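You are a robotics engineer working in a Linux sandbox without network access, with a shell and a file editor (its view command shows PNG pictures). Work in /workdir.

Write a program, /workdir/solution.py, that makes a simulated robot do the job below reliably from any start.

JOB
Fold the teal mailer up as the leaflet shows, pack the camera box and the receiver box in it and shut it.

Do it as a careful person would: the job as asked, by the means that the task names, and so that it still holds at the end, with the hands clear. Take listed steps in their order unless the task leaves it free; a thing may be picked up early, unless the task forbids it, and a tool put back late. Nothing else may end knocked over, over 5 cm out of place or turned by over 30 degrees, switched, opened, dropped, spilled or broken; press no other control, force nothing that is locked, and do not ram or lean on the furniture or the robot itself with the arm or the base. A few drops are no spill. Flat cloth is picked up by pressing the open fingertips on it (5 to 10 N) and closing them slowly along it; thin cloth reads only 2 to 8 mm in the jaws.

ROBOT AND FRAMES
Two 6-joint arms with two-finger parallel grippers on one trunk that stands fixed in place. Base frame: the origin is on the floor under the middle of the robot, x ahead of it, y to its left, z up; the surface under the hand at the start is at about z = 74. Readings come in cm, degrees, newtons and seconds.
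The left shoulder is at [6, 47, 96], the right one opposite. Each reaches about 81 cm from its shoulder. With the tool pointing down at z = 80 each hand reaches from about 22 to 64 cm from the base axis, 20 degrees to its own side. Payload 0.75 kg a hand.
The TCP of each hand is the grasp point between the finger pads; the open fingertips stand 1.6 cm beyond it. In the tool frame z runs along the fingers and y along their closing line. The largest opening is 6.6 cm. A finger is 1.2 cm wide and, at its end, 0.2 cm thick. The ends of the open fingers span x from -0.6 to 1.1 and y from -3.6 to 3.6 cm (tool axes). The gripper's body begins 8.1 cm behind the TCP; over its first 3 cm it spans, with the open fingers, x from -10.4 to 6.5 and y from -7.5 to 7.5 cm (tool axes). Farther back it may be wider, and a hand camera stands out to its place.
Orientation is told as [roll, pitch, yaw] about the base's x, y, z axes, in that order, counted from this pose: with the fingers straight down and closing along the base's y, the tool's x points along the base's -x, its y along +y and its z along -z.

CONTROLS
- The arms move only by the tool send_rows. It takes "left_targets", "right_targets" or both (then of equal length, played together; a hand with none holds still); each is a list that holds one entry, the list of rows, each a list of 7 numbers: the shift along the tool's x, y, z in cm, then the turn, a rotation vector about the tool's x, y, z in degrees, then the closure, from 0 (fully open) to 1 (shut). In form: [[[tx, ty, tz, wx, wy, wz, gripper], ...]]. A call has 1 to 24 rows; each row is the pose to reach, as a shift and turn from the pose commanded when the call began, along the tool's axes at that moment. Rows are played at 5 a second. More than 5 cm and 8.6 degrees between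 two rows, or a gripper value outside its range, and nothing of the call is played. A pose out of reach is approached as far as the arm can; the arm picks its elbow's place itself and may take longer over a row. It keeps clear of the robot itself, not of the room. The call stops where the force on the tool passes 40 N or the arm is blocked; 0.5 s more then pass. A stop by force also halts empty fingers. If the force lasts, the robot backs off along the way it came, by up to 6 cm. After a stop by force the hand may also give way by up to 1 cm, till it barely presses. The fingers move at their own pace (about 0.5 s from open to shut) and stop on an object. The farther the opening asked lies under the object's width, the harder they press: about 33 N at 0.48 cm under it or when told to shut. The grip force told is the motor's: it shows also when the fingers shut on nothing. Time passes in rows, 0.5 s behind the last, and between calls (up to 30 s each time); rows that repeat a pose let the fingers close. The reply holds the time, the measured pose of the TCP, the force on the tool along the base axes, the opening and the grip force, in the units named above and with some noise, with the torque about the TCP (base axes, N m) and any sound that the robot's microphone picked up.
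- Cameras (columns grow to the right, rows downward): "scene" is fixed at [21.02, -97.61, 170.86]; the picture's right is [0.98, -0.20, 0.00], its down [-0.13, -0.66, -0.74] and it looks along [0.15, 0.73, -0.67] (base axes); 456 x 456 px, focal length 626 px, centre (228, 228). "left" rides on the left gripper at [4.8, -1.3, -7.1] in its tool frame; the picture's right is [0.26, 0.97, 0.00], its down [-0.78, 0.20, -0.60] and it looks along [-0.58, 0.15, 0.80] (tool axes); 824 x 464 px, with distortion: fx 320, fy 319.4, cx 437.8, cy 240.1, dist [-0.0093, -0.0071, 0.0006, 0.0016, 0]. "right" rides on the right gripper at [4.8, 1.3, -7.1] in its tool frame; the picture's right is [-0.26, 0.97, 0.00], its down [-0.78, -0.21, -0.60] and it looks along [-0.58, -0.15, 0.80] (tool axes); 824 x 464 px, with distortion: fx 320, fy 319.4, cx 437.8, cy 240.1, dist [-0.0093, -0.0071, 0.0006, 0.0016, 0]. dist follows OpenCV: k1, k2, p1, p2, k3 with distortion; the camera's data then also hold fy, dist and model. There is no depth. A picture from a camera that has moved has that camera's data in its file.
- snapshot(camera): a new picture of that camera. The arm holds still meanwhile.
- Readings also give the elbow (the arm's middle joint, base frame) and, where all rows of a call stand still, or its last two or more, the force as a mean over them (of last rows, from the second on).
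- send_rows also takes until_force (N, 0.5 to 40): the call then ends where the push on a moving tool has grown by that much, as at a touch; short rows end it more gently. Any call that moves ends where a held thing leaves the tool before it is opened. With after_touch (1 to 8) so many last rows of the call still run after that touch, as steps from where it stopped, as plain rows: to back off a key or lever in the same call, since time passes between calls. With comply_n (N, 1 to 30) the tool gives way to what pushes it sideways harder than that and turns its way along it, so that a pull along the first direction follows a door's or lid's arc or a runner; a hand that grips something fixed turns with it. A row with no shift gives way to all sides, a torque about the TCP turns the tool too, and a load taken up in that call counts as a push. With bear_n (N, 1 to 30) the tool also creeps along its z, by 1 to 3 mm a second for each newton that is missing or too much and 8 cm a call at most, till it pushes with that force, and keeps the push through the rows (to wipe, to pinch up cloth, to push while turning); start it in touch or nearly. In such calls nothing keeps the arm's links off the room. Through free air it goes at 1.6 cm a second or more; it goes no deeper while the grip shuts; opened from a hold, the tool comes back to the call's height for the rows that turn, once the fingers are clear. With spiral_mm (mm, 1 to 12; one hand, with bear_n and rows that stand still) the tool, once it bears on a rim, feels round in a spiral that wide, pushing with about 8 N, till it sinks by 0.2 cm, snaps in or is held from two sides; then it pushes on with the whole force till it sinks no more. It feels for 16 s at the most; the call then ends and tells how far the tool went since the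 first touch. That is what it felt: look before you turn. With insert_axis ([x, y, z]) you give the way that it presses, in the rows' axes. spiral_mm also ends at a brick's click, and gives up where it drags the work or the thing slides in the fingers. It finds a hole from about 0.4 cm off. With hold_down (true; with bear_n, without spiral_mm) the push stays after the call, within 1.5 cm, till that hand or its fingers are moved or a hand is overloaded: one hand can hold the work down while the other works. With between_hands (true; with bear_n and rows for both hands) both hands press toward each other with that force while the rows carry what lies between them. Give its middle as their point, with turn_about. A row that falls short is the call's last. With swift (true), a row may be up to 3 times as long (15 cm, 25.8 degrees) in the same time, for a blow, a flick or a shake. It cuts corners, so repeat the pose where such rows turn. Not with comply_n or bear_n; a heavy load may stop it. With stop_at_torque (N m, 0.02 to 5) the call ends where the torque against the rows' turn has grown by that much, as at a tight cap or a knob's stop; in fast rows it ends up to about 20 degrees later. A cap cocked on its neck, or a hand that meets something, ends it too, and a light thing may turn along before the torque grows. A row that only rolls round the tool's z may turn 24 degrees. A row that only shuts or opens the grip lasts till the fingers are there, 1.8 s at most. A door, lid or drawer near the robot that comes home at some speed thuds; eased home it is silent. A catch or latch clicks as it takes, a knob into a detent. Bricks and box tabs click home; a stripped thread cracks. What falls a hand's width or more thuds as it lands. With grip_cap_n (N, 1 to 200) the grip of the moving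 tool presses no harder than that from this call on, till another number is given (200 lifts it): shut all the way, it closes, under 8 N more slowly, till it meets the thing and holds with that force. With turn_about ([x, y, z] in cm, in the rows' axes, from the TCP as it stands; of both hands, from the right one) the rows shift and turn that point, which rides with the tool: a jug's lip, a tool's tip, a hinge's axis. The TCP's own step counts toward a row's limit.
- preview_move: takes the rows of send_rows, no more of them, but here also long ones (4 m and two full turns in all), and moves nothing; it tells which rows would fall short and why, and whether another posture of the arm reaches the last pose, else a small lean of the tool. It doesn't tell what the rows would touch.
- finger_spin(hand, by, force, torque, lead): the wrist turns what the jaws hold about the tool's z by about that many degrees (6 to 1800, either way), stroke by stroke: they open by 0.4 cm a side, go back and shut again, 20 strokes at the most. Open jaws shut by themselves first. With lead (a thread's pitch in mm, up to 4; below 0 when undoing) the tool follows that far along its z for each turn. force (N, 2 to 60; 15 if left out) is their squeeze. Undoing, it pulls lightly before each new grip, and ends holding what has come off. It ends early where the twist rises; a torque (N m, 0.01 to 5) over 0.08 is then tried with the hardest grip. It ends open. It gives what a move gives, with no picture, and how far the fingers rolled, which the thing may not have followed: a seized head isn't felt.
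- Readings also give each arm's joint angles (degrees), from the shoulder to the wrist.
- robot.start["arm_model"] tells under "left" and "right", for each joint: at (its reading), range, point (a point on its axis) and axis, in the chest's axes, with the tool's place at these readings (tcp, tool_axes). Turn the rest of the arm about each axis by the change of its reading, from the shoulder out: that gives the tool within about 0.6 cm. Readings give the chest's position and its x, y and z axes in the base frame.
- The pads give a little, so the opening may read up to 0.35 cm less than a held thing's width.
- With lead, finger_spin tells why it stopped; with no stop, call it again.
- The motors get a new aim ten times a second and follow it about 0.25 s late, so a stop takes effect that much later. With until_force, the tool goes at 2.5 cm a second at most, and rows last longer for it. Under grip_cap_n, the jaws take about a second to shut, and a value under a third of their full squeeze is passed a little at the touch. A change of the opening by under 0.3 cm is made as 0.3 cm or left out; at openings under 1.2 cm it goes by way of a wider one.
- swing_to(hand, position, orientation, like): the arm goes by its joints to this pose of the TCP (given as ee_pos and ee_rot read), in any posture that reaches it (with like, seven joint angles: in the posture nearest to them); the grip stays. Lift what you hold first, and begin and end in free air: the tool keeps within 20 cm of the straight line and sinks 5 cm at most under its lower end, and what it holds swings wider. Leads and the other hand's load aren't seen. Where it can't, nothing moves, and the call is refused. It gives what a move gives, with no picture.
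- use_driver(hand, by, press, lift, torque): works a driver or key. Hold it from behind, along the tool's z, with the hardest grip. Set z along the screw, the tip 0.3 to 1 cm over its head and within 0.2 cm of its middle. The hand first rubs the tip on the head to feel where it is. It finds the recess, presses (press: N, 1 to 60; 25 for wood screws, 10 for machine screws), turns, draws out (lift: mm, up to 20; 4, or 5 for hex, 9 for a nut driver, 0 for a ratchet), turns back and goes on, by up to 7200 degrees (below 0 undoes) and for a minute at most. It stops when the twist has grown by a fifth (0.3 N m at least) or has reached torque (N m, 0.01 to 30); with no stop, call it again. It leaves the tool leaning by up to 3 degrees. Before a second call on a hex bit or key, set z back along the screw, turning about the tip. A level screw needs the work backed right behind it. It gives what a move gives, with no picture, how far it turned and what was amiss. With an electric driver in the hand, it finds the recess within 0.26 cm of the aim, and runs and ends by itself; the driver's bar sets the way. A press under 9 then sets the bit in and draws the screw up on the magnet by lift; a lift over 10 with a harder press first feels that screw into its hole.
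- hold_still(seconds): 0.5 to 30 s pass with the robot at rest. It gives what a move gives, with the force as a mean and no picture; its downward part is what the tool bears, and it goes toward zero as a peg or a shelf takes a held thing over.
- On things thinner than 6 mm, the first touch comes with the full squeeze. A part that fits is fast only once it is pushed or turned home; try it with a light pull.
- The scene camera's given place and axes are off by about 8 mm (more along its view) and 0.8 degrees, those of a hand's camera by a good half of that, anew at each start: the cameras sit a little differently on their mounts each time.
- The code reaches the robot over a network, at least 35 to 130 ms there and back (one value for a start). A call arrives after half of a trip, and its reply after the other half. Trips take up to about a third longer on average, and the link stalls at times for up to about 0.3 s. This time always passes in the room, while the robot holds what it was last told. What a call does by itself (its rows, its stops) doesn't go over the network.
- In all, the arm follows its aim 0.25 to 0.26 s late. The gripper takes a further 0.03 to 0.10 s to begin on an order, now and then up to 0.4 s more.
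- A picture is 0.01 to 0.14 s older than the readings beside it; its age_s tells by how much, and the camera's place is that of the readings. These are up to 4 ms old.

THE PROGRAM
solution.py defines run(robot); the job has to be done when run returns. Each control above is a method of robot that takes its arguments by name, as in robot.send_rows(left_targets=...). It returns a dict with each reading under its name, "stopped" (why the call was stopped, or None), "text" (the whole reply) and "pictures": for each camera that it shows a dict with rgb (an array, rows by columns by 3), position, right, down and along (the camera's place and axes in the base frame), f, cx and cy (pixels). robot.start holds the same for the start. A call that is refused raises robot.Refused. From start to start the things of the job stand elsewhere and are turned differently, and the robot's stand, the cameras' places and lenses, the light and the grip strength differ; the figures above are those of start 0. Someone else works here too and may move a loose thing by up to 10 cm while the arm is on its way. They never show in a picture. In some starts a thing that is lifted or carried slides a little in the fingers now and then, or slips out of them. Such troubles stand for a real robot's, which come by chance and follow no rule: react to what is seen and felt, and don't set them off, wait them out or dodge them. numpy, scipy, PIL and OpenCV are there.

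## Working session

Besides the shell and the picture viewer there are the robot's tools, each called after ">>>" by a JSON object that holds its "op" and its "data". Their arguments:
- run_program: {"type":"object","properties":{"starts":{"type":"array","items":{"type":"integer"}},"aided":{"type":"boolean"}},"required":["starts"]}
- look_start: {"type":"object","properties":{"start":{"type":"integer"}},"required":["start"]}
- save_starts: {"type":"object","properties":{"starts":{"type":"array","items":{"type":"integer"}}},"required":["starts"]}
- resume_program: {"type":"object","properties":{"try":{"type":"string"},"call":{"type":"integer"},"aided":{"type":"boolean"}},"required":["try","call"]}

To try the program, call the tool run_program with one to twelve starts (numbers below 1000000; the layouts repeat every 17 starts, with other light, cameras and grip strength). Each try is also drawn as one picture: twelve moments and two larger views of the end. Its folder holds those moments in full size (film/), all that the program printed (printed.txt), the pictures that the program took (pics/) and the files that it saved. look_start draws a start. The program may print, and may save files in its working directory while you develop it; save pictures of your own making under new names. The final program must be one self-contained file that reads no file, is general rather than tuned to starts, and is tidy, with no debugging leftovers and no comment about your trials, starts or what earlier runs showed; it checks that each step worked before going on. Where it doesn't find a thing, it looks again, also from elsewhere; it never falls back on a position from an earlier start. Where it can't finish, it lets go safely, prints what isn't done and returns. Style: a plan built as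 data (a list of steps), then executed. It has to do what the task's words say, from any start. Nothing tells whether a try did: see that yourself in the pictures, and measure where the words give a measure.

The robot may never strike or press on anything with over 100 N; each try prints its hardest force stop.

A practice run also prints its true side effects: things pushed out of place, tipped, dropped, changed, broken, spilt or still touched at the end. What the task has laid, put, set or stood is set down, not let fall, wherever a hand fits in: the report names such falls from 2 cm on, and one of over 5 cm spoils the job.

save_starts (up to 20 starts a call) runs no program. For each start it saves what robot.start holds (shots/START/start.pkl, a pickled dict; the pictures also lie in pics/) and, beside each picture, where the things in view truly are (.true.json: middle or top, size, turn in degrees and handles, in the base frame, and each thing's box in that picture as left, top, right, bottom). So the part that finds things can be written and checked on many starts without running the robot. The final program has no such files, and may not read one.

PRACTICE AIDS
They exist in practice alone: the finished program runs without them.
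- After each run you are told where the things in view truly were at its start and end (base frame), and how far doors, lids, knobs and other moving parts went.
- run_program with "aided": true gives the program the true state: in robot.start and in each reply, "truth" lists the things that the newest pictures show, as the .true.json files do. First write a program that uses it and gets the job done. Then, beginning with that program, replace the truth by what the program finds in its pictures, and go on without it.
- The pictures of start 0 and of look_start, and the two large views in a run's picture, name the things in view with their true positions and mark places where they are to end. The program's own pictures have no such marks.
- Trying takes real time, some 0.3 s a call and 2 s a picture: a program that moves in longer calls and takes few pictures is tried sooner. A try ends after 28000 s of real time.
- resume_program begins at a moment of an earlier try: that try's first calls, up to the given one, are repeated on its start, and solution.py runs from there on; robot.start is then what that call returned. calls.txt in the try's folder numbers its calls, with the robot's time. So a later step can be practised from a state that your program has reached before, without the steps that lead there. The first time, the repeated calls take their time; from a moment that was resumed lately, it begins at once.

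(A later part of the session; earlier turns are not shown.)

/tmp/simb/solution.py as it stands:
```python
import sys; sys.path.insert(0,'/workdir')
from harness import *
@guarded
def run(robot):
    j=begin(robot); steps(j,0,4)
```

>>> {"op": "run_program", "data": {"starts": [1024,1025,1026,1027,1028,1029,1030,1031,1032,1033,1034,1035]}}

```text
start 1024: the program ran to its end; ended at 1105 s after 550 calls; force stops 0; side effects: none; picture: runs/126_start1024/film.png
truly, at the start (base frame, cm): teal mailer middle [39.2, 18.1, 74.1], turned -53.0 degrees; camera box middle [36.1, 41.1, 75.0], turned 19.0 degrees; teal mailer inside top [39.6, 18.3, 74.3], turned -53.0 degrees; receiver box middle [38.5, -27.2, 74.9], turned 18.0 degrees; teal mailer right front ear middle [39.3, 3.7, 74.1], turned to -0.0 degrees (shut 90.0, open 0.0); teal mailer left lid wing middle [46.8, 37.0, 74.1], turned to 0.0 degrees (shut 90.0, open 0.0); teal mailer left back ear middle [39.2, 32.5, 74.1], turned to 0.0 degrees (shut 90.0, open 0.0); teal mailer front wall middle [32.3, 12.7, 74.1], turned to 0.0 degrees (shut 90.0, open 0.0); teal mailer right outer wall middle [46.8, 8.1, 74.1], turned to -0.0 degrees (shut 90.0, open 0.0); teal mailer right wall top middle [48.9, 5.3, 74.1], turned to 0.0 degrees (shut 90.0, open 0.0); teal mailer right inner wall middle [51.0, 2.6, 74.1], turned to 0.0 degrees (shut 90.0, open 0.0); teal mailer left inner wall middle [27.5, 33.5, 74.1], turned to 0.0 degrees (shut 90.0, open 0.0); teal mailer left wall top middle [29.5, 30.8, 74.1], turned to 0.0 degrees (shut 90.0, open 0.0); teal mailer left outer wall middle [31.7, 28.0, 74.1], turned to -0.0 degrees (shut 90.0, open 0.0); teal mailer lid middle [53.1,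 28.6, 74.1], turned to -0.0 degrees (shut 90.0, open 0.0); teal mailer tuck flap middle [59.7, 33.7, 74.1], turned to -0.0 degrees (shut 90.0, open 0.0)
truly, at the end (base frame, cm): teal mailer left wall top middle [39.7, 8.7, 80.4], turned to 94.0 degrees (shut 90.0, open 0.0); teal mailer right wall top middle [40.4, -9.3, 80.4], turned to 92.5 degrees (shut 90.0, open 0.0); teal mailer left lid wing middle [39.8, 8.0, 77.9], turned to 88.4 degrees (shut 90.0, open 0.0); teal mailer left outer wall middle [39.7, 9.0, 77.3], turned to 89.6 degrees (shut 90.0, open 0.0); teal mailer right lid wing middle [40.5, -8.5, 77.9], turned to 89.0 degrees (shut 90.0, open 0.0); teal mailer right outer wall middle [40.4, -9.6, 77.3], turned to 89.6 degrees (shut 90.0, open 0.0); teal mailer left inner wall middle [39.7, 8.4, 77.3], turned to 85.9 degrees (shut 90.0, open 0.0); teal mailer right inner wall middle [40.4, -8.9, 77.3], turned to 86.9 degrees (shut 90.0, open 0.0); teal mailer lid middle [40.1, -0.3, 80.2], turned to 91.5 degrees (shut 90.0, open 0.0); teal mailer front wall middle [34.3, -0.5, 77.3], turned to 89.3 degrees (shut 90.0, open 0.0); teal mailer tuck flap middle [34.6, -0.5, 77.2], turned to 88.1 degrees (shut 90.0, open 0.0); teal mailer back wall middle [45.6, -0.1, 77.3], turned to 90.9 degrees (shut 90.0, open 0.0)
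truly, parts that move: teal mailer right front ear turns from 90 (shut) to 0 (open) degrees: -0 at the start, -35.4 to 141.7 on the way, 89.5 at the end; teal mailer left lid wing turns from 90 (shut) to 0 (open) degrees: 0 at the start, 0 to 91.7 on the way, 88.4 at the end; teal mailer left back ear turns from 90 (shut) to 0 (open) degrees: 0 at the start, -77.5 to 144.4 on the way, 89.5 at the end; teal mailer front wall turns from 90 (shut) to 0 (open) degrees: 0 at the start, -0.1 to 150.1 on the way, 89.3 at the end; teal mailer right outer wall turns from 90 (shut) to 0 (open) degrees: -0 at the start, -14 to 90.4 on the way, 89.6 at the end; teal mailer right wall top turns from 90 (shut) to 0 (open) degrees: 0 at the start, -0.5 to 98.4 on the way, 92.5 at the end; teal mailer right inner wall turns from 90 (shut) to 0 (open) degrees: 0 at the start, 0 to 109.3 on the way, 86.9 at the end; teal mailer left inner wall turns from 90 (shut) to 0 (open) degrees: 0 at the start, 0 to 110.6 on the way, 85.9 at the end
The mailer is folded, packed and shut.

start 1025: the program ran to its end; ended at 1105 s after 558 calls; force stops 0; side effects: none; picture: runs/126_start1025/film.png
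truly, at the start (base frame, cm): teal mailer middle [34.5, -10.3, 74.1], turned -119.0 degrees; camera box middle [30.0, 31.8, 75.0], turned -13.0 degrees; teal mailer inside top [34.9, -10.5, 74.3], turned -119.0 degrees; receiver box middle [31.3, -40.9, 74.9], turned 28.0 degrees; teal mailer right back ear middle [36.6, -24.5, 74.1], turned to 0.0 degrees (shut 90.0, open 0.0); teal mailer right outer wall middle [28.5, -21.3, 74.1], turned to -0.0 degrees (shut 90.0, open 0.0); teal mailer right wall top middle [26.8, -24.3, 74.1], turned to 0.0 degrees (shut 90.0, open 0.0); teal mailer right inner wall middle [25.2, -27.3, 74.1], turned to 0.0 degrees (shut 90.0, open 0.0); teal mailer right lid wing middle [44.8, -27.9, 74.1], turned to 0.0 degrees (shut 90.0, open 0.0); teal mailer left front ear middle [32.5, 4.0, 74.1], turned to -0.0 degrees (shut 90.0, open 0.0); teal mailer back wall middle [42.3, -14.5, 74.1], turned to -0.0 degrees (shut 90.0, open 0.0); teal mailer right front ear middle [21.4, -16.2, 74.1], turned to -0.0 degrees (shut 90.0, open 0.0); teal mailer front wall middle [26.9, -6.1, 74.1], turned to 0.0 degrees (shut 90.0, open 0.0); teal mailer left outer wall middle [40.6, 0.7, 74.1], turned to -0.0 degrees (shut 90.0, open 0.0); teal mailer lid middle [49.8, -18.7, 74.1], turned to -0.0 degrees (shut 90.0, open 0.0); teal mailer left wall top middle [42.2, 3.7, 74.1], turned to 0.0 degrees (shut 90.0, open 0.0)
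truly, at the end (base frame, cm): teal mailer right wall top middle [39.7, -9.0, 80.4], turned to 92.9 degrees (shut 90.0, open 0.0); teal mailer left wall top middle [39.1, 9.0, 80.4], turned to 93.8 degrees (shut 90.0, open 0.0); teal mailer right lid wing middle [39.8, -8.3, 77.9], turned to 89.0 degrees (shut 90.0, open 0.0); teal mailer right outer wall middle [39.7, -9.4, 77.3], turned to 89.6 degrees (shut 90.0, open 0.0); teal mailer left lid wing middle [39.3, 8.2, 77.9], turned to 88.7 degrees (shut 90.0, open 0.0); teal mailer left outer wall middle [39.1, 9.3, 77.3], turned to 89.6 degrees (shut 90.0, open 0.0); teal mailer right inner wall middle [39.7, -8.7, 77.3], turned to 86.5 degrees (shut 90.0, open 0.0); teal mailer left inner wall middle [39.1, 8.6, 77.3], turned to 85.9 degrees (shut 90.0, open 0.0); teal mailer lid middle [39.5, 0.0, 80.2], turned to 91.5 degrees (shut 90.0, open 0.0); teal mailer front wall middle [33.7, -0.2, 77.3], turned to 89.4 degrees (shut 90.0, open 0.0); teal mailer tuck flap middle [34.1, -0.2, 77.2], turned to 88.1 degrees (shut 90.0, open 0.0); teal mailer back wall middle [45.0, 0.2, 77.3], turned to 90.9 degrees (shut 90.0, open 0.0)
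truly, parts that move: teal mailer right back ear turns from 90 (shut) to 0 (open) degrees: 0 at the start, -12.9 to 144.9 on the way, 89.5 at the end; teal mailer right outer wall turns from 90 (shut) to 0 (open) degrees: -0 at the start, -15.5 to 90.4 on the way, 89.6 at the end; teal mailer right wall top turns from 90 (shut) to 0 (open) degrees: 0 at the start, -0.5 to 99 on the way, 92.9 at the end; teal mailer right inner wall turns from 90 (shut) to 0 (open) degrees: 0 at the start, 0 to 109.9 on the way, 86.5 at the end; teal mailer right lid wing turns from 90 (shut) to 0 (open) degrees: 0 at the start, -0.4 to 91.8 on the way, 89 at the end; teal mailer left front ear turns from 90 (shut) to 0 (open) degrees: -0 at the start, -48.3 to 141.1 on the way, 89.5 at the end; teal mailer back wall turns from 90 (shut) to 0 (open) degrees: -0 at the start, -0 to 142.2 on the way, 90.9 at the end; teal mailer right front ear turns from 90 (shut) to 0 (open) degrees: -0 at the start, -41.7 to 142.9 on the way, 89.5 at the end
The mailer is folded, packed and shut.

start 1026: the program ran to its end; ended at 1082 s after 559 calls; force stops 0; side effects: none; picture: runs/126_start1026/film.png
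truly, at the start (base frame, cm): teal mailer middle [33.6, 1.6, 74.1], turned -104.0 degrees; camera box middle [30.4, 32.8, 75.0], turned 107.0 degrees; teal mailer inside top [34.0, 1.5, 74.3], turned -104.0 degrees; receiver box middle [32.2, -37.0, 74.9], turned 0.0 degrees; teal mailer left outer wall middle [36.7, 13.7, 74.1], turned to -0.0 degrees (shut 90.0, open 0.0); teal mailer left front ear middle [28.0, 14.9, 74.1], turned to -0.0 degrees (shut 90.0, open 0.0); teal mailer left wall top middle [37.5, 17.1, 74.1], turned to 0.0 degrees (shut 90.0, open 0.0); teal mailer left inner wall middle [38.4, 20.4, 74.1], turned to 0.0 degrees (shut 90.0, open 0.0); teal mailer front wall middle [25.1, 3.7, 74.1], turned to 0.0 degrees (shut 90.0, open 0.0); teal mailer left back ear middle [44.8, 10.6, 74.1], turned to 0.0 degrees (shut 90.0, open 0.0); teal mailer right inner wall middle [28.8, -17.2, 74.1], turned to 0.0 degrees (shut 90.0, open 0.0); teal mailer right wall top middle [29.7, -13.9, 74.1], turned to 0.0 degrees (shut 90.0, open 0.0); teal mailer right outer wall middle [30.5, -10.5, 74.1], turned to -0.0 degrees (shut 90.0, open 0.0); teal mailer right back ear middle [39.2, -11.7, 74.1], turned to 0.0 degrees (shut 90.0, open 0.0); teal mailer back wall middle [42.1, -0.6, 74.1], turned to -0.0 degrees (shut 90.0, open 0.0); teal mailer right front ear middle [22.4, -7.4, 74.1], turned to -0.0 degrees (shut 90.0, open 0.0)
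truly, at the end (base frame, cm): teal mailer right wall top middle [41.2, -9.5, 80.4], turned to 92.5 degrees (shut 90.0, open 0.0); teal mailer left wall top middle [40.7, 8.6, 80.4], turned to 93.8 degrees (shut 90.0, open 0.0); teal mailer right lid wing middle [41.3, -8.7, 77.9], turned to 89.0 degrees (shut 90.0, open 0.0); teal mailer right outer wall middle [41.2, -9.8, 77.3], turned to 89.6 degrees (shut 90.0, open 0.0); teal mailer left lid wing middle [40.8, 7.8, 77.9], turned to 88.4 degrees (shut 90.0, open 0.0); teal mailer left outer wall middle [40.6, 8.9, 77.3], turned to 89.6 degrees (shut 90.0, open 0.0); teal mailer right inner wall middle [41.2, -9.1, 77.3], turned to 86.8 degrees (shut 90.0, open 0.0); teal mailer left inner wall middle [40.7, 8.2, 77.3], turned to 86.1 degrees (shut 90.0, open 0.0); teal mailer lid middle [41.0, -0.4, 80.2], turned to 91.5 degrees (shut 90.0, open 0.0); teal mailer front wall middle [35.3, -0.6, 77.3], turned to 89.3 degrees (shut 90.0, open 0.0); teal mailer tuck flap middle [35.6, -0.6, 77.2], turned to 88.1 degrees (shut 90.0, open 0.0); teal mailer back wall middle [46.5, -0.3, 77.3], turned to 90.9 degrees (shut 90.0, open 0.0)
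truly, parts that move: teal mailer left outer wall turns from 90 (shut) to 0 (open) degrees: -0 at the start, -0.7 to 91.2 on the way, 89.6 at the end; teal mailer left front ear turns from 90 (shut) to 0 (open) degrees: -0 at the start, -47.4 to 142.7 on the way, 89.5 at the end; teal mailer left wall top turns from 90 (shut) to 0 (open) degrees: 0 at the start, -1.2 to 94.6 on the way, 93.8 at the end; teal mailer left inner wall turns from 90 (shut) to 0 (open) degrees: 0 at the start, 0 to 109.2 on the way, 86.1 at the end; teal mailer front wall turns from 90 (shut) to 0 (open) degrees: 0 at the start, -0.2 to 150.1 on the way, 89.3 at the end; teal mailer left back ear turns from 90 (shut) to 0 (open) degrees: 0 at the start, -77.1 to 144.9 on the way, 89.5 at the end; teal mailer right inner wall turns from 90 (shut) to 0 (open) degrees: 0 at the start, 0 to 109.3 on the way, 86.8 at the end; teal mailer right wall top turns from 90 (shut) to 0 (open) degrees: 0 at the start, -0.8 to 98.2 on the way, 92.5 at the end
The mailer is folded, packed and shut.

start 1027: the program ran to its end; ended at 1089 s after 549 calls; force stops 0; side effects: none; picture: runs/126_start1027/film.png
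truly, at the start (base frame, cm): teal mailer middle [34.8, -12.3, 74.1], turned -89.0 degrees; camera box middle [35.3, 23.6, 75.0], turned 42.0 degrees; teal mailer inside top [35.2, -12.3, 74.3], turned -89.0 degrees; receiver box middle [40.2, -41.2, 74.9], turned 33.0 degrees; teal mailer left wall top middle [34.6, 3.6, 74.1], turned to 0.0 degrees (shut 90.0, open 0.0); teal mailer left inner wall middle [34.5, 7.1, 74.1], turned to 0.0 degrees (shut 90.0, open 0.0); teal mailer left outer wall middle [34.7, 0.2, 74.1], turned to -0.0 degrees (shut 90.0, open 0.0); teal mailer left front ear middle [26.0, -1.0, 74.1], turned to -0.0 degrees (shut 90.0, open 0.0); teal mailer left back ear middle [43.3, -0.7, 74.1], turned to 0.0 degrees (shut 90.0, open 0.0); teal mailer left lid wing middle [52.2, -1.6, 74.1], turned to 0.0 degrees (shut 90.0, open 0.0); teal mailer front wall middle [26.1, -12.5, 74.1], turned to -0.0 degrees (shut 90.0, open 0.0); teal mailer back wall middle [43.7, -12.2, 74.1], turned to 0.0 degrees (shut 90.0, open 0.0); teal mailer right wall top middle [35.1, -28.3, 74.1], turned to 0.0 degrees (shut 90.0, open 0.0); teal mailer right inner wall middle [35.1, -31.8, 74.1], turned to 0.0 degrees (shut 90.0, open 0.0); teal mailer right outer wall middle [35.0, -24.8, 74.1], turned to 0.0 degrees (shut 90.0, open 0.0); teal mailer right back ear middle [43.7, -23.7, 74.1], turned to 0.0 degrees (shut 90.0, open 0.0)
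truly, at the end (base frame, cm): teal mailer right wall top middle [40.4, -9.3, 80.4], turned to 93.4 degrees (shut 90.0, open 0.0); teal mailer left wall top middle [39.6, 8.7, 80.5], turned to 89.7 degrees (shut 90.0, open 0.0); teal mailer right lid wing middle [40.5, -8.5, 77.9], turned to 89.0 degrees (shut 90.0, open 0.0); teal mailer right outer wall middle [40.4, -9.7, 77.3], turned to 89.6 degrees (shut 90.0, open 0.0); teal mailer left lid wing middle [39.7, 7.9, 77.9], turned to 88.3 degrees (shut 90.0, open 0.0); teal mailer left outer wall middle [39.6, 9.0, 77.3], turned to 89.6 degrees (shut 90.0, open 0.0); teal mailer right inner wall middle [40.4, -9.0, 77.3], turned to 85.9 degrees (shut 90.0, open 0.0); teal mailer left inner wall middle [39.6, 8.3, 77.4], turned to 90.3 degrees (shut 90.0, open 0.0); teal mailer lid middle [40.0, -0.3, 80.2], turned to 91.5 degrees (shut 90.0, open 0.0); teal mailer front wall middle [34.3, -0.6, 77.3], turned to 89.3 degrees (shut 90.0, open 0.0); teal mailer tuck flap middle [34.6, -0.6, 77.2], turned to 88.1 degrees (shut 90.0, open 0.0); teal mailer back wall middle [45.6, -0.1, 77.3], turned to 90.9 degrees (shut 90.0, open 0.0)
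truly, parts that move: teal mailer left wall top turns from 90 (shut) to 0 (open) degrees: 0 at the start, -0.7 to 89.8 on the way, 89.7 at the end; teal mailer left inner wall turns from 90 (shut) to 0 (open) degrees: 0 at the start, 0 to 110 on the way, 90.3 at the end; teal mailer left outer wall turns from 90 (shut) to 0 (open) degrees: -0 at the start, -0.8 to 90.5 on the way, 89.6 at the end; teal mailer left front ear turns from 90 (shut) to 0 (open) degrees: -0 at the start, -47 to 141.5 on the way, 89.5 at the end; teal mailer left back ear turns from 90 (shut) to 0 (open) degrees: 0 at the start, -76.5 to 142.9 on the way, 89.5 at the end; teal mailer left lid wing turns from 90 (shut) to 0 (open) degrees: 0 at the start, 0 to 92.3 on the way, 88.3 at the end; teal mailer front wall turns from 90 (shut) to 0 (open) degrees: -0 at the start, -0 to 151 on the way, 89.3 at the end; teal mailer back wall turns from 90 (shut) to 0 (open) degrees: 0 at the start, -0.1 to 141.9 on the way, 90.9 at the end
The mailer is folded, packed and shut.

start 1028: the program ran to its end; ended at 1068 s after 551 calls; force stops 0; side effects: none; picture: runs/126_start1028/film.png
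truly, at the start (base frame, cm): teal mailer middle [34.1, -9.3, 74.1], turned -111.0 degrees; camera box middle [32.3, 27.1, 75.0], turned -23.0 degrees; teal mailer inside top [34.4, -9.4, 74.3], turned -111.0 degrees; receiver box middle [33.0, -40.9, 74.9], turned -27.0 degrees; teal mailer right lid wing middle [46.6, -25.4, 74.1], turned to 0.0 degrees (shut 90.0, open 0.0); teal mailer left outer wall middle [38.5, 2.4, 74.1], turned to -0.0 degrees (shut 90.0, open 0.0); teal mailer left front ear middle [30.1, 4.5, 74.1], turned to -0.0 degrees (shut 90.0, open 0.0); teal mailer left wall top middle [39.8, 5.6, 74.1], turned to 0.0 degrees (shut 90.0, open 0.0); teal mailer right back ear middle [38.1, -23.1, 74.1], turned to 0.0 degrees (shut 90.0, open 0.0); teal mailer left inner wall middle [41.0, 8.8, 74.1], turned to 0.0 degrees (shut 90.0, open 0.0); teal mailer left back ear middle [46.3, -1.7, 74.1], turned to 0.0 degrees (shut 90.0, open 0.0); teal mailer front wall middle [25.9, -6.2, 74.1], turned to 0.0 degrees (shut 90.0, open 0.0); teal mailer tuck flap middle [58.1, -18.5, 74.1], turned to -0.0 degrees (shut 90.0, open 0.0); teal mailer lid middle [50.4, -15.5, 74.1], turned to -0.0 degrees (shut 90.0, open 0.0); teal mailer back wall middle [42.3, -12.5, 74.1], turned to -0.0 degrees (shut 90.0, open 0.0); teal mailer right inner wall middle [27.1, -27.4, 74.1], turned to 0.0 degrees (shut 90.0, open 0.0)
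truly, at the end (base frame, cm): teal mailer right wall top middle [41.3, -9.4, 80.4], turned to 93.2 degrees (shut 90.0, open 0.0); teal mailer left wall top middle [40.4, 8.6, 80.5], turned to 88.4 degrees (shut 90.0, open 0.0); teal mailer right lid wing middle [41.4, -8.6, 77.9], turned to 89.0 degrees (shut 90.0, open 0.0); teal mailer right outer wall middle [41.4, -9.8, 77.3], turned to 89.6 degrees (shut 90.0, open 0.0); teal mailer left lid wing middle [40.6, 7.8, 77.9], turned to 88.3 degrees (shut 90.0, open 0.0); teal mailer right inner wall middle [41.3, -9.0, 77.3], turned to 86.1 degrees (shut 90.0, open 0.0); teal mailer left outer wall middle [40.4, 8.9, 77.3], turned to 89.6 degrees (shut 90.0, open 0.0); teal mailer left inner wall middle [40.4, 8.3, 77.4], turned to 91.6 degrees (shut 90.0, open 0.0); teal mailer lid middle [40.9, -0.4, 80.2], turned to 91.3 degrees (shut 90.0, open 0.0); teal mailer front wall middle [35.2, -0.7, 77.3], turned to 89.3 degrees (shut 90.0, open 0.0); teal mailer tuck flap middle [35.5, -0.7, 77.2], turned to 88.2 degrees (shut 90.0, open 0.0); teal mailer back wall middle [46.5, -0.1, 77.3], turned to 91.0 degrees (shut 90.0, open 0.0)
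truly, parts that move: teal mailer right lid wing turns from 90 (shut) to 0 (open) degrees: 0 at the start, 0 to 92.3 on the way, 89 at the end; teal mailer left outer wall turns from 90 (shut) to 0 (open) degrees: -0 at the start, -0.5 to 90.6 on the way, 89.6 at the end; teal mailer left front ear turns from 90 (shut) to 0 (open) degrees: -0 at the start, -45.1 to 141.7 on the way, 89.5 at the end; teal mailer left wall top turns from 90 (shut) to 0 (open) degrees: 0 at the start, -1.2 to 88.7 on the way, 88.4 at the end; teal mailer right back ear turns from 90 (shut) to 0 (open) degrees: 0 at the start, -10.2 to 145.3 on the way, 89.5 at the end; teal mailer left inner wall turns from 90 (shut) to 0 (open) degrees: 0 at the start, 0 to 110.7 on the way, 91.6 at the end; teal mailer left back ear turns from 90 (shut) to 0 (open) degrees: 0 at the start, -76.7 to 142.2 on the way, 89.5 at the end; teal mailer front wall turns from 90 (shut) to 0 (open) degrees: 0 at the start, 0 to 147.9 on the way, 89.3 at the end
The mailer is folded, packed and shut.

start 1029: the program ran to its end; ended at 1089 s after 564 calls; force stops 0; side effects: none; picture: runs/126_start1029/film.png
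truly, at the start (base frame, cm): teal mailer middle [38.5, -7.5, 74.1], turned -127.0 degrees; camera box middle [35.0, 29.9, 75.0], turned 111.0 degrees; teal mailer inside top [38.9, -7.7, 74.3], turned -127.0 degrees; receiver box middle [41.2, -36.3, 74.9], turned -154.0 degrees; teal mailer left front ear middle [38.4, 6.9, 74.1], turned to -0.0 degrees (shut 90.0, open 0.0); teal mailer front wall middle [31.5, -2.2, 74.1], turned to 0.0 degrees (shut 90.0, open 0.0); teal mailer right back ear middle [38.6, -21.9, 74.1], turned to 0.0 degrees (shut 90.0, open 0.0); teal mailer right outer wall middle [31.1, -17.5, 74.1], turned to -0.0 degrees (shut 90.0, open 0.0); teal mailer right wall top middle [29.0, -20.3, 74.1], turned to 0.0 degrees (shut 90.0, open 0.0); teal mailer left outer wall middle [46.0, 2.6, 74.1], turned to -0.0 degrees (shut 90.0, open 0.0); teal mailer left wall top middle [48.1, 5.4, 74.1], turned to 0.0 degrees (shut 90.0, open 0.0); teal mailer right inner wall middle [26.9, -23.0, 74.1], turned to 0.0 degrees (shut 90.0, open 0.0); teal mailer left inner wall middle [50.1, 8.1, 74.1], turned to 0.0 degrees (shut 90.0, open 0.0); teal mailer right lid wing middle [46.3, -26.3, 74.1], turned to 0.0 degrees (shut 90.0, open 0.0); teal mailer back wall middle [45.6, -12.7, 74.1], turned to -0.0 degrees (shut 90.0, open 0.0); teal mailer right front ear middle [24.7, -11.5, 74.1], turned to -0.0 degrees (shut 90.0, open 0.0)
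truly, at the end (base frame, cm): teal mailer left wall top middle [39.7, 9.0, 80.4], turned to 93.5 degrees (shut 90.0, open 0.0); teal mailer right wall top middle [40.3, -9.0, 80.4], turned to 93.5 degrees (shut 90.0, open 0.0); teal mailer left lid wing middle [39.8, 8.2, 77.9], turned to 88.4 degrees (shut 90.0, open 0.0); teal mailer left outer wall middle [39.7, 9.3, 77.3], turned to 89.6 degrees (shut 90.0, open 0.0); teal mailer left inner wall middle [39.7, 8.6, 77.3], turned to 86.4 degrees (shut 90.0, open 0.0); teal mailer right lid wing middle [40.4, -8.3, 77.9], turned to 89.0 degrees (shut 90.0, open 0.0); teal mailer right outer wall middle [40.3, -9.4, 77.3], turned to 89.6 degrees (shut 90.0, open 0.0); teal mailer right inner wall middle [40.3, -8.7, 77.3], turned to 85.9 degrees (shut 90.0, open 0.0); teal mailer lid middle [40.1, 0.0, 80.2], turned to 91.3 degrees (shut 90.0, open 0.0); teal mailer front wall middle [34.3, -0.2, 77.3], turned to 89.3 degrees (shut 90.0, open 0.0); teal mailer tuck flap middle [34.6, -0.2, 77.2], turned to 88.3 degrees (shut 90.0, open 0.0); teal mailer back wall middle [45.6, 0.2, 77.3], turned to 91.1 degrees (shut 90.0, open 0.0)
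truly, parts that move: teal mailer left front ear turns from 90 (shut) to 0 (open) degrees: -0 at the start, -47.1 to 142.5 on the way, 89.5 at the end; teal mailer front wall turns from 90 (shut) to 0 (open) degrees: 0 at the start, -0.1 to 150.6 on the way, 89.3 at the end; teal mailer right back ear turns from 90 (shut) to 0 (open) degrees: 0 at the start, -13.1 to 141.4 on the way, 89.5 at the end; teal mailer right outer wall turns from 90 (shut) to 0 (open) degrees: -0 at the start, -14.5 to 90.4 on the way, 89.6 at the end; teal mailer right wall top turns from 90 (shut) to 0 (open) degrees: 0 at the start, -0.6 to 99.3 on the way, 93.5 at the end; teal mailer left outer wall turns from 90 (shut) to 0 (open) degrees: -0 at the start, -1.2 to 90.9 on the way, 89.6 at the end; teal mailer left wall top turns from 90 (shut) to 0 (open) degrees: 0 at the start, -0.7 to 95.7 on the way, 93.5 at the end; teal mailer right inner wall turns from 90 (shut) to 0 (open) degrees: 0 at the start, 0 to 109.6 on the way, 85.9 at the end
The mailer is folded, packed and shut.

start 1030: the program ran to its end; ended at 1037 s after 522 calls; force stops 0; side effects: none; picture: runs/126_start1030/film.png
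truly, at the start (base frame, cm): teal mailer middle [41.2, 12.7, 74.1], turned -63.0 degrees; camera box middle [34.0, 41.5, 75.0], turned 169.0 degrees; teal mailer inside top [41.5, 12.9, 74.3], turned -63.0 degrees; receiver box middle [36.0, -25.4, 74.9], turned -67.0 degrees; teal mailer right front ear middle [38.7, -1.4, 74.1], turned to -0.0 degrees (shut 90.0, open 0.0); teal mailer front wall middle [33.4, 8.8, 74.1], turned to 0.0 degrees (shut 90.0, open 0.0); teal mailer left back ear middle [43.7, 26.9, 74.1], turned to 0.0 degrees (shut 90.0, open 0.0); teal mailer left wall top middle [33.9, 27.0, 74.1], turned to 0.0 degrees (shut 90.0, open 0.0); teal mailer left outer wall middle [35.5, 23.9, 74.1], turned to -0.0 degrees (shut 90.0, open 0.0); teal mailer left inner wall middle [32.4, 30.0, 74.1], turned to 0.0 degrees (shut 90.0, open 0.0); teal mailer right outer wall middle [46.8, 1.6, 74.1], turned to -0.0 degrees (shut 90.0, open 0.0); teal mailer left front ear middle [28.2, 19.1, 74.1], turned to -0.0 degrees (shut 90.0, open 0.0); teal mailer left lid wing middle [52.0, 30.0, 74.1], turned to 0.0 degrees (shut 90.0, open 0.0); teal mailer right wall top middle [48.4, -1.5, 74.1], turned to 0.0 degrees (shut 90.0, open 0.0); teal mailer right inner wall middle [50.0, -4.6, 74.1], turned to 0.0 degrees (shut 90.0, open 0.0); teal mailer back wall middle [49.0, 16.7, 74.1], turned to -0.0 degrees (shut 90.0, open 0.0)
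truly, at the end (base frame, cm): teal mailer right wall top middle [40.3, -9.3, 80.4], turned to 92.7 degrees (shut 90.0, open 0.0); teal mailer left wall top middle [39.8, 8.7, 80.5], turned to 89.0 degrees (shut 90.0, open 0.0); teal mailer right lid wing middle [40.4, -8.5, 77.9], turned to 89.0 degrees (shut 90.0, open 0.0); teal mailer right outer wall middle [40.3, -9.6, 77.3], turned to 89.6 degrees (shut 90.0, open 0.0); teal mailer right inner wall middle [40.2, -8.9, 77.3], turned to 86.6 degrees (shut 90.0, open 0.0); teal mailer left lid wing middle [40.0, 8.0, 77.9], turned to 88.0 degrees (shut 90.0, open 0.0); teal mailer left outer wall middle [39.8, 9.1, 77.3], turned to 89.6 degrees (shut 90.0, open 0.0); teal mailer left inner wall middle [39.8, 8.4, 77.4], turned to 91.4 degrees (shut 90.0, open 0.0); teal mailer lid middle [40.1, -0.3, 80.2], turned to 91.5 degrees (shut 90.0, open 0.0); teal mailer front wall middle [34.4, -0.4, 77.3], turned to 89.3 degrees (shut 90.0, open 0.0); teal mailer tuck flap middle [34.7, -0.4, 77.2], turned to 88.1 degrees (shut 90.0, open 0.0); teal mailer back wall middle [45.6, -0.1, 77.3], turned to 90.9 degrees (shut 90.0, open 0.0)
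truly, parts that move: teal mailer right front ear turns from 90 (shut) to 0 (open) degrees: -0 at the start, -28.1 to 142.7 on the way, 89.5 at the end; teal mailer front wall turns from 90 (shut) to 0 (open) degrees: 0 at the start, 0 to 148.5 on the way, 89.3 at the end; teal mailer left back ear turns from 90 (shut) to 0 (open) degrees: 0 at the start, -76.6 to 141.2 on the way, 89.5 at the end; teal mailer left wall top turns from 90 (shut) to 0 (open) degrees: 0 at the start, -0.6 to 89 on the way, 89 at the end; teal mailer left outer wall turns from 90 (shut) to 0 (open) degrees: -0 at the start, -0.9 to 90.5 on the way, 89.6 at the end; teal mailer left inner wall turns from 90 (shut) to 0 (open) degrees: 0 at the start, 0 to 110.8 on the way, 91.4 at the end; teal mailer right outer wall turns from 90 (shut) to 0 (open) degrees: -0 at the start, -10 to 90.4 on the way, 89.6 at the end; teal mailer left front ear turns from 90 (shut) to 0 (open) degrees: -0 at the start, -44.8 to 140.2 on the way, 89.5 at the end
The mailer is folded, packed and shut.

start 1031: the program ran to its end; ended at 1138 s after 567 calls; force stops 0; side effects: none; picture: runs/126_start1031/film.png
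truly, at the start (base frame, cm): teal mailer middle [35.5, 3.8, 74.1], turned -59.0 degrees; camera box middle [33.8, 33.1, 75.0], turned -118.0 degrees; teal mailer inside top [35.9, 4.0, 74.3], turned -59.0 degrees; receiver box middle [32.0, -27.2, 74.9], turned -146.0 degrees; teal mailer right front ear middle [34.0, -10.5, 74.1], turned to -0.0 degrees (shut 90.0, open 0.0); teal mailer right outer wall middle [42.0, -6.9, 74.1], turned to -0.0 degrees (shut 90.0, open 0.0); teal mailer right wall top middle [43.8, -9.9, 74.1], turned to 0.0 degrees (shut 90.0, open 0.0); teal mailer right inner wall middle [45.5, -12.9, 74.1], turned to 0.0 degrees (shut 90.0, open 0.0); teal mailer front wall middle [28.0, -0.7, 74.1], turned to 0.0 degrees (shut 90.0, open 0.0); teal mailer right back ear middle [48.9, -1.6, 74.1], turned to 0.0 degrees (shut 90.0, open 0.0); teal mailer left back ear middle [37.1, 18.1, 74.1], turned to 0.0 degrees (shut 90.0, open 0.0); teal mailer left lid wing middle [45.1, 21.8, 74.1], turned to 0.0 degrees (shut 90.0, open 0.0); teal mailer left wall top middle [27.3, 17.5, 74.1], turned to 0.0 degrees (shut 90.0, open 0.0); teal mailer left outer wall middle [29.1, 14.5, 74.1], turned to -0.0 degrees (shut 90.0, open 0.0); teal mailer left inner wall middle [25.5, 20.4, 74.1], turned to 0.0 degrees (shut 90.0, open 0.0); teal mailer back wall middle [43.1, 8.3, 74.1], turned to -0.0 degrees (shut 90.0, open 0.0)
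truly, at the end (base frame, cm): teal mailer right wall top middle [41.6, -9.6, 80.4], turned to 92.7 degrees (shut 90.0, open 0.0); teal mailer left wall top middle [41.1, 8.4, 80.4], turned to 93.2 degrees (shut 90.0, open 0.0); teal mailer right lid wing middle [41.7, -8.8, 77.9], turned to 89.0 degrees (shut 90.0, open 0.0); teal mailer left lid wing middle [41.2, 7.6, 77.9], turned to 88.7 degrees (shut 90.0, open 0.0); teal mailer left outer wall middle [41.1, 8.7, 77.3], turned to 89.6 degrees (shut 90.0, open 0.0); teal mailer right outer wall middle [41.7, -10.0, 77.3], turned to 89.6 degrees (shut 90.0, open 0.0); teal mailer right inner wall middle [41.6, -9.3, 77.3], turned to 86.7 degrees (shut 90.0, open 0.0); teal mailer left inner wall middle [41.1, 8.0, 77.3], turned to 86.5 degrees (shut 90.0, open 0.0); teal mailer lid middle [41.4, -0.6, 80.2], turned to 91.5 degrees (shut 90.0, open 0.0); teal mailer front wall middle [35.7, -0.8, 77.3], turned to 89.3 degrees (shut 90.0, open 0.0); teal mailer tuck flap middle [36.0, -0.8, 77.2], turned to 88.1 degrees (shut 90.0, open 0.0); teal mailer back wall middle [47.0, -0.4, 77.3], turned to 90.9 degrees (shut 90.0, open 0.0)
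truly, parts that move: teal mailer right front ear turns from 90 (shut) to 0 (open) degrees: -0 at the start, -38.6 to 140.8 on the way, 89.5 at the end; teal mailer right outer wall turns from 90 (shut) to 0 (open) degrees: -0 at the start, -13.6 to 90.4 on the way, 89.6 at the end; teal mailer right wall top turns from 90 (shut) to 0 (open) degrees: 0 at the start, -1.6 to 98.8 on the way, 92.7 at the end; teal mailer right inner wall turns from 90 (shut) to 0 (open) degrees: 0 at the start, 0 to 107.7 on the way, 86.7 at the end; teal mailer front wall turns from 90 (shut) to 0 (open) degrees: 0 at the start, -0.1 to 150.9 on the way, 89.3 at the end; teal mailer right back ear turns from 90 (shut) to 0 (open) degrees: 0 at the start, -13.2 to 138.9 on the way, 89.5 at the end; teal mailer left back ear turns from 90 (shut) to 0 (open) degrees: 0 at the start, -76.3 to 144.5 on the way, 89.5 at the end; teal mailer left lid wing turns from 90 (shut) to 0 (open) degrees: 0 at the start, 0 to 92.1 on the way, 88.7 at the end
The mailer is folded, packed and shut.

start 1032: the program ran to its end; ended at 1099 s after 574 calls; force stops 0; side effects: none; picture: runs/126_start1032/film.png
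truly, at the start (base frame, cm): teal mailer middle [31.2, -6.6, 74.1], turned -70.0 degrees; camera box middle [39.5, 19.8, 75.0], turned 120.0 degrees; teal mailer inside top [31.6, -6.5, 74.3], turned -70.0 degrees; receiver box middle [31.6, -33.2, 74.9], turned 1.0 degrees; teal mailer left back ear middle [35.5, 7.2, 74.1], turned to 0.0 degrees (shut 90.0, open 0.0); teal mailer left wall top middle [25.8, 8.5, 74.1], turned to 0.0 degrees (shut 90.0, open 0.0); teal mailer left outer wall middle [27.0, 5.2, 74.1], turned to -0.0 degrees (shut 90.0, open 0.0); teal mailer left lid wing middle [44.1, 9.2, 74.1], turned to 0.0 degrees (shut 90.0, open 0.0); teal mailer left inner wall middle [24.7, 11.7, 74.1], turned to 0.0 degrees (shut 90.0, open 0.0); teal mailer back wall middle [39.5, -3.6, 74.1], turned to -0.0 degrees (shut 90.0, open 0.0); teal mailer lid middle [47.7, -0.7, 74.1], turned to -0.0 degrees (shut 90.0, open 0.0); teal mailer left front ear middle [19.2, 1.3, 74.1], turned to -0.0 degrees (shut 90.0, open 0.0); teal mailer right wall top middle [36.6, -21.6, 74.1], turned to 0.0 degrees (shut 90.0, open 0.0); teal mailer right inner wall middle [37.8, -24.9, 74.1], turned to 0.0 degrees (shut 90.0, open 0.0); teal mailer right outer wall middle [35.5, -18.4, 74.1], turned to -0.0 degrees (shut 90.0, open 0.0); teal mailer right front ear middle [27.0, -20.3, 74.1], turned to -0.0 degrees (shut 90.0, open 0.0)
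truly, at the end (base frame, cm): teal mailer right wall top middle [41.2, -10.0, 80.4], turned to 92.6 degrees (shut 90.0, open 0.0); teal mailer left wall top middle [41.2, 8.1, 80.4], turned to 92.9 degrees (shut 90.0, open 0.0); teal mailer right lid wing middle [41.3, -9.2, 77.9], turned to 89.0 degrees (shut 90.0, open 0.0); teal mailer right outer wall middle [41.2, -10.3, 77.3], turned to 89.6 degrees (shut 90.0, open 0.0); teal mailer left outer wall middle [41.2, 8.4, 77.3], turned to 89.6 degrees (shut 90.0, open 0.0); teal mailer left lid wing middle [41.3, 7.3, 77.9], turned to 88.6 degrees (shut 90.0, open 0.0); teal mailer right inner wall middle [41.2, -9.6, 77.3], turned to 86.7 degrees (shut 90.0, open 0.0); teal mailer left inner wall middle [41.2, 7.7, 77.3], turned to 86.8 degrees (shut 90.0, open 0.0); teal mailer lid middle [41.3, -0.9, 80.2], turned to 91.5 degrees (shut 90.0, open 0.0); teal mailer front wall middle [35.5, -0.9, 77.3], turned to 89.3 degrees (shut 90.0, open 0.0); teal mailer tuck flap middle [35.8, -0.9, 77.2], turned to 88.1 degrees (shut 90.0, open 0.0); teal mailer back wall middle [46.8, -0.9, 77.3], turned to 90.9 degrees (shut 90.0, open 0.0)
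truly, parts that move: teal mailer left back ear turns from 90 (shut) to 0 (open) degrees: 0 at the start, -76.5 to 142.5 on the way, 89.5 at the end; teal mailer left wall top turns from 90 (shut) to 0 (open) degrees: 0 at the start, -1.6 to 94.1 on the way, 92.9 at the end; teal mailer left outer wall turns from 90 (shut) to 0 (open) degrees: -0 at the start, -0.9 to 91 on the way, 89.6 at the end; teal mailer left lid wing turns from 90 (shut) to 0 (open) degrees: 0 at the start, 0 to 92.7 on the way, 88.6 at the end; teal mailer left inner wall turns from 90 (shut) to 0 (open) degrees: 0 at the start, 0 to 110.2 on the way, 86.8 at the end; teal mailer back wall turns from 90 (shut) to 0 (open) degrees: -0 at the start, -0 to 142.5 on the way, 90.9 at the end; teal mailer lid turns from 90 (shut) to 0 (open) degrees: -0 at the start, -0.3 to 91.5 on the way, 91.5 at the end; teal mailer left front ear turns from 90 (shut) to 0 (open) degrees: -0 at the start, -47.5 to 141.9 on the way, 89.5 at the end
The mailer is folded, packed and shut.

start 1033: the program ran to its end; ended at 1119 s after 556 calls; force stops 0; side effects: none; picture: runs/126_start1033/film.png
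truly, at the start (base frame, cm): teal mailer middle [33.6, 6.8, 74.1], turned -89.0 degrees; camera box middle [37.5, 40.2, 75.0], turned 51.0 degrees; teal mailer inside top [34.0, 6.8, 74.3], turned -89.0 degrees; receiver box middle [38.2, -22.7, 74.9], turned 99.0 degrees; teal mailer left inner wall middle [33.2, 26.2, 74.1], turned to 0.0 degrees (shut 90.0, open 0.0); teal mailer left wall top middle [33.3, 22.8, 74.1], turned to 0.0 degrees (shut 90.0, open 0.0); teal mailer left outer wall middle [33.4, 19.3, 74.1], turned to -0.0 degrees (shut 90.0, open 0.0); teal mailer left back ear middle [42.1, 18.5, 74.1], turned to 0.0 degrees (shut 90.0, open 0.0); teal mailer right front ear middle [25.2, -4.8, 74.1], turned to -0.0 degrees (shut 90.0, open 0.0); teal mailer right wall top middle [33.9, -9.2, 74.1], turned to 0.0 degrees (shut 90.0, open 0.0); teal mailer right outer wall middle [33.8, -5.7, 74.1], turned to -0.0 degrees (shut 90.0, open 0.0); teal mailer right inner wall middle [34.0, -12.6, 74.1], turned to 0.0 degrees (shut 90.0, open 0.0); teal mailer left lid wing middle [50.9, 17.7, 74.1], turned to 0.0 degrees (shut 90.0, open 0.0); teal mailer left front ear middle [24.7, 18.2, 74.1], turned to -0.0 degrees (shut 90.0, open 0.0); teal mailer right back ear middle [42.5, -4.5, 74.1], turned to 0.0 degrees (shut 90.0, open 0.0); teal mailer front wall middle [24.8, 6.7, 74.1], turned to 0.0 degrees (shut 90.0, open 0.0)
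truly, at the end (base frame, cm): teal mailer left wall top middle [40.5, 8.6, 80.5], turned to 89.9 degrees (shut 90.0, open 0.0); teal mailer right wall top middle [40.8, -9.4, 80.4], turned to 92.6 degrees (shut 90.0, open 0.0); teal mailer left lid wing middle [40.6, 7.9, 77.9], turned to 88.3 degrees (shut 90.0, open 0.0); teal mailer left outer wall middle [40.5, 9.0, 77.3], turned to 89.6 degrees (shut 90.0, open 0.0); teal mailer right lid wing middle [40.9, -8.6, 77.9], turned to 89.0 degrees (shut 90.0, open 0.0); teal mailer right outer wall middle [40.8, -9.7, 77.3], turned to 89.6 degrees (shut 90.0, open 0.0); teal mailer left inner wall middle [40.5, 8.3, 77.4], turned to 90.1 degrees (shut 90.0, open 0.0); teal mailer right inner wall middle [40.8, -9.0, 77.3], turned to 86.7 degrees (shut 90.0, open 0.0); teal mailer lid middle [40.7, -0.4, 80.2], turned to 91.5 degrees (shut 90.0, open 0.0); teal mailer front wall middle [34.9, -0.5, 77.3], turned to 89.3 degrees (shut 90.0, open 0.0); teal mailer tuck flap middle [35.3, -0.5, 77.2], turned to 88.1 degrees (shut 90.0, open 0.0); teal mailer back wall middle [46.2, -0.3, 77.3], turned to 90.9 degrees (shut 90.0, open 0.0)
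truly, parts that move: teal mailer left inner wall turns from 90 (shut) to 0 (open) degrees: 0 at the start, 0 to 110.1 on the way, 90.1 at the end; teal mailer left wall top turns from 90 (shut) to 0 (open) degrees: 0 at the start, -1.2 to 90.7 on the way, 89.9 at the end; teal mailer left outer wall turns from 90 (shut) to 0 (open) degrees: -0 at the start, -1.1 to 91.6 on the way, 89.6 at the end; teal mailer left back ear turns from 90 (shut) to 0 (open) degrees: 0 at the start, -76.1 to 142.3 on the way, 89.5 at the end; teal mailer right front ear turns from 90 (shut) to 0 (open) degrees: -0 at the start, -37.8 to 143.7 on the way, 89.5 at the end; teal mailer right wall top turns from 90 (shut) to 0 (open) degrees: 0 at the start, -0.6 to 98.4 on the way, 92.6 at the end; teal mailer right outer wall turns from 90 (shut) to 0 (open) degrees: -0 at the start, -14.1 to 90.4 on the way, 89.6 at the end; teal mailer right inner wall turns from 90 (shut) to 0 (open) degrees: 0 at the start, 0 to 108.9 on the way, 86.7 at the end
The mailer is folded, packed and shut.

start 1034: the program ran to its end; ended at 1115 s after 569 calls; force stops 1, the hardest at 40 N; side effects: none; picture: runs/126_start1034/film.png
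truly, at the start (base frame, cm): teal mailer middle [31.6, 2.2, 74.1], turned -128.0 degrees; camera box middle [36.0, 37.3, 75.0], turned 158.0 degrees; teal mailer inside top [31.9, 2.0, 74.3], turned -128.0 degrees; receiver box middle [36.6, -32.0, 74.9], turned -101.0 degrees; teal mailer left front ear middle [31.9, 16.6, 74.1], turned to -0.0 degrees (shut 90.0, open 0.0); teal mailer right outer wall middle [23.9, -7.6, 74.1], turned to -0.0 degrees (shut 90.0, open 0.0); teal mailer right back ear middle [31.4, -12.2, 74.1], turned to 0.0 degrees (shut 90.0, open 0.0); teal mailer right wall top middle [21.8, -10.4, 74.1], turned to 0.0 degrees (shut 90.0, open 0.0); teal mailer left outer wall middle [39.3, 12.1, 74.1], turned to -0.0 degrees (shut 90.0, open 0.0); teal mailer left wall top middle [41.5, 14.8, 74.1], turned to 0.0 degrees (shut 90.0, open 0.0); teal mailer right inner wall middle [19.7, -13.1, 74.1], turned to 0.0 degrees (shut 90.0, open 0.0); teal mailer front wall middle [24.7, 7.6, 74.1], turned to 0.0 degrees (shut 90.0, open 0.0); teal mailer right front ear middle [17.7, -1.5, 74.1], turned to -0.0 degrees (shut 90.0, open 0.0); teal mailer back wall middle [38.6, -3.2, 74.1], turned to -0.0 degrees (shut 90.0, open 0.0); teal mailer left inner wall middle [43.6, 17.5, 74.1], turned to 0.0 degrees (shut 90.0, open 0.0); teal mailer right lid wing middle [38.9, -16.9, 74.1], turned to 0.0 degrees (shut 90.0, open 0.0)
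truly, at the end (base frame, cm): teal mailer right wall top middle [40.5, -9.4, 80.4], turned to 92.6 degrees (shut 90.0, open 0.0); teal mailer left wall top middle [40.4, 8.7, 80.4], turned to 93.7 degrees (shut 90.0, open 0.0); teal mailer right lid wing middle [40.6, -8.6, 77.9], turned to 89.0 degrees (shut 90.0, open 0.0); teal mailer right outer wall middle [40.5, -9.7, 77.3], turned to 89.6 degrees (shut 90.0, open 0.0); teal mailer left lid wing middle [40.6, 7.9, 77.9], turned to 88.7 degrees (shut 90.0, open 0.0); teal mailer left outer wall middle [40.4, 9.0, 77.3], turned to 89.6 degrees (shut 90.0, open 0.0); teal mailer right inner wall middle [40.5, -9.0, 77.3], turned to 86.7 degrees (shut 90.0, open 0.0); teal mailer left inner wall middle [40.4, 8.3, 77.3], turned to 86.0 degrees (shut 90.0, open 0.0); teal mailer lid middle [40.5, -0.4, 80.2], turned to 91.5 degrees (shut 90.0, open 0.0); teal mailer front wall middle [34.8, -0.4, 77.3], turned to 89.3 degrees (shut 90.0, open 0.0); teal mailer tuck flap middle [35.1, -0.4, 77.2], turned to 88.1 degrees (shut 90.0, open 0.0); teal mailer back wall middle [46.1, -0.3, 77.3], turned to 90.9 degrees (shut 90.0, open 0.0)
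truly, parts that move: teal mailer left front ear turns from 90 (shut) to 0 (open) degrees: -0 at the start, -47.8 to 142.9 on the way, 89.5 at the end; teal mailer right outer wall turns from 90 (shut) to 0 (open) degrees: -0 at the start, -13.6 to 90.4 on the way, 89.6 at the end; teal mailer right back ear turns from 90 (shut) to 0 (open) degrees: 0 at the start, -13.9 to 143.3 on the way, 89.5 at the end; teal mailer right wall top turns from 90 (shut) to 0 (open) degrees: 0 at the start, -1.3 to 98.2 on the way, 92.6 at the end; teal mailer left outer wall turns from 90 (shut) to 0 (open) degrees: -0 at the start, -1 to 91.5 on the way, 89.6 at the end; teal mailer left wall top turns from 90 (shut) to 0 (open) degrees: 0 at the start, -0.6 to 95.8 on the way, 93.7 at the end; teal mailer right inner wall turns from 90 (shut) to 0 (open) degrees: 0 at the start, 0 to 108.8 on the way, 86.7 at the end; teal mailer front wall turns from 90 (shut) to 0 (open) degrees: 0 at the start, -0.5 to 150.6 on the way, 89.3 at the end
The holding hand was jolted, and takes hold again.
The mailer is folded, packed and shut.

start 1035: the program ran to its end; ended at 1104 s after 561 calls; force stops 0; side effects: none; picture: runs/126_start1035/film.png
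truly, at the start (base frame, cm): teal mailer middle [32.2, 5.6, 74.1], turned -97.0 degrees; camera box middle [37.2, 39.4, 75.0], turned -154.0 degrees; teal mailer inside top [32.6, 5.5, 74.3], turned -97.0 degrees; receiver box middle [29.9, -22.4, 74.9], turned -36.0 degrees; teal mailer right outer wall middle [30.8, -6.8, 74.1], turned to -0.0 degrees (shut 90.0, open 0.0); teal mailer right front ear middle [22.3, -4.9, 74.1], turned to -0.0 degrees (shut 90.0, open 0.0); teal mailer right wall top middle [30.4, -10.3, 74.1], turned to 0.0 degrees (shut 90.0, open 0.0); teal mailer left inner wall middle [34.5, 24.9, 74.1], turned to 0.0 degrees (shut 90.0, open 0.0); teal mailer right inner wall middle [30.0, -13.7, 74.1], turned to 0.0 degrees (shut 90.0, open 0.0); teal mailer front wall middle [23.5, 6.6, 74.1], turned to 0.0 degrees (shut 90.0, open 0.0); teal mailer right back ear middle [39.5, -6.9, 74.1], turned to 0.0 degrees (shut 90.0, open 0.0); teal mailer left wall top middle [34.1, 21.4, 74.1], turned to 0.0 degrees (shut 90.0, open 0.0); teal mailer left outer wall middle [33.7, 18.0, 74.1], turned to -0.0 degrees (shut 90.0, open 0.0); teal mailer back wall middle [41.0, 4.6, 74.1], turned to -0.0 degrees (shut 90.0, open 0.0); teal mailer left front ear middle [25.0, 18.0, 74.1], turned to -0.0 degrees (shut 90.0, open 0.0); teal mailer left back ear middle [42.2, 16.0, 74.1], turned to 0.0 degrees (shut 90.0, open 0.0)
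truly, at the end (base frame, cm): teal mailer right wall top middle [40.0, -10.2, 80.4], turned to 92.7 degrees (shut 90.0, open 0.0); teal mailer left wall top middle [39.2, 7.9, 80.4], turned to 93.9 degrees (shut 90.0, open 0.0); teal mailer right lid wing middle [40.1, -9.4, 77.9], turned to 89.0 degrees (shut 90.0, open 0.0); teal mailer right outer wall middle [40.0, -10.5, 77.3], turned to 89.6 degrees (shut 90.0, open 0.0); teal mailer left lid wing middle [39.3, 7.1, 77.9], turned to 88.6 degrees (shut 90.0, open 0.0); teal mailer left outer wall middle [39.2, 8.2, 77.3], turned to 89.6 degrees (shut 90.0, open 0.0); teal mailer right inner wall middle [40.0, -9.8, 77.3], turned to 86.7 degrees (shut 90.0, open 0.0); teal mailer left inner wall middle [39.2, 7.5, 77.3], turned to 85.9 degrees (shut 90.0, open 0.0); teal mailer lid middle [39.7, -1.2, 80.2], turned to 91.5 degrees (shut 90.0, open 0.0); teal mailer front wall middle [33.9, -1.4, 77.3], turned to 89.3 degrees (shut 90.0, open 0.0); teal mailer tuck flap middle [34.2, -1.4, 77.2], turned to 88.1 degrees (shut 90.0, open 0.0); teal mailer back wall middle [45.2, -0.9, 77.3], turned to 90.9 degrees (shut 90.0, open 0.0)
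truly, parts that move: teal mailer right outer wall turns from 90 (shut) to 0 (open) degrees: -0 at the start, -13.7 to 90.4 on the way, 89.6 at the end; teal mailer right front ear turns from 90 (shut) to 0 (open) degrees: -0 at the start, -39.6 to 143.3 on the way, 89.5 at the end; teal mailer right wall top turns from 90 (shut) to 0 (open) degrees: 0 at the start, -0.5 to 98.9 on the way, 92.7 at the end; teal mailer left inner wall turns from 90 (shut) to 0 (open) degrees: 0 at the start, 0 to 109.8 on the way, 85.9 at the end; teal mailer right inner wall turns from 90 (shut) to 0 (open) degrees: 0 at the start, -1.2 to 108.9 on the way, 86.7 at the end; teal mailer front wall turns from 90 (shut) to 0 (open) degrees: 0 at the start, 0 to 151.1 on the way, 89.3 at the end; teal mailer right back ear turns from 90 (shut) to 0 (open) degrees: 0 at the start, -12.5 to 144.9 on the way, 89.5 at the end; teal mailer left wall top turns from 90 (shut) to 0 (open) degrees: 0 at the start, -1 to 94.9 on the way, 93.9 at the end
The mailer is folded, packed and shut.
```

```bash
cd /workdir
cat packed.py; python3 packed.py 126; cmp solution.py old/final_126.py && echo same; for d in runs/126_*; do echo ${d##*_} $(cat $d/printed.txt | tr '\n' ' '); done
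```

```text
import sys,glob
from PIL import Image, ImageDraw
runs=sorted(glob.glob('/workdir/runs/%s_*'%sys.argv[1]))
W,H=240,200
M=Image.new('RGB',(W*6,H*((len(runs)+2)//3)))
for k,r in enumerate(runs):
    P=sorted(glob.glob(r+'/pics/*.png'))
    for j,f in enumerate((P[-7],P[-2])):
        im=Image.open(f).convert('RGB').crop((270,20,570,270)).resize((W,H),Image.LANCZOS)
        ImageDraw.Draw(im).text((3,3),r.split('start')[-1]+' '+f.split('/')[-1][:-4],fill=(255,0,0))
        M.paste(im,(W*(2*(k%3)+j),H*(k//3)))
M.save('/workdir/pics/packed.png')
same
start1024 The mailer is folded, packed and shut.
start1025 The mailer is folded, packed and shut.
start1026 The mailer is folded, packed and shut.
start1027 The mailer is folded, packed and shut.
start1028 The mailer is folded, packed and shut.
start1029 The mailer is folded, packed and shut.
start1030 The mailer is folded, packed and shut.
start1031 The mailer is folded, packed and shut.
start1032 The mailer is folded, packed and shut.
start1033 The mailer is folded, packed and shut.
start1034 The holding hand was jolted, and takes hold again. The mailer is folded, packed and shut.
start1035 The mailer is folded, packed and shut.
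```

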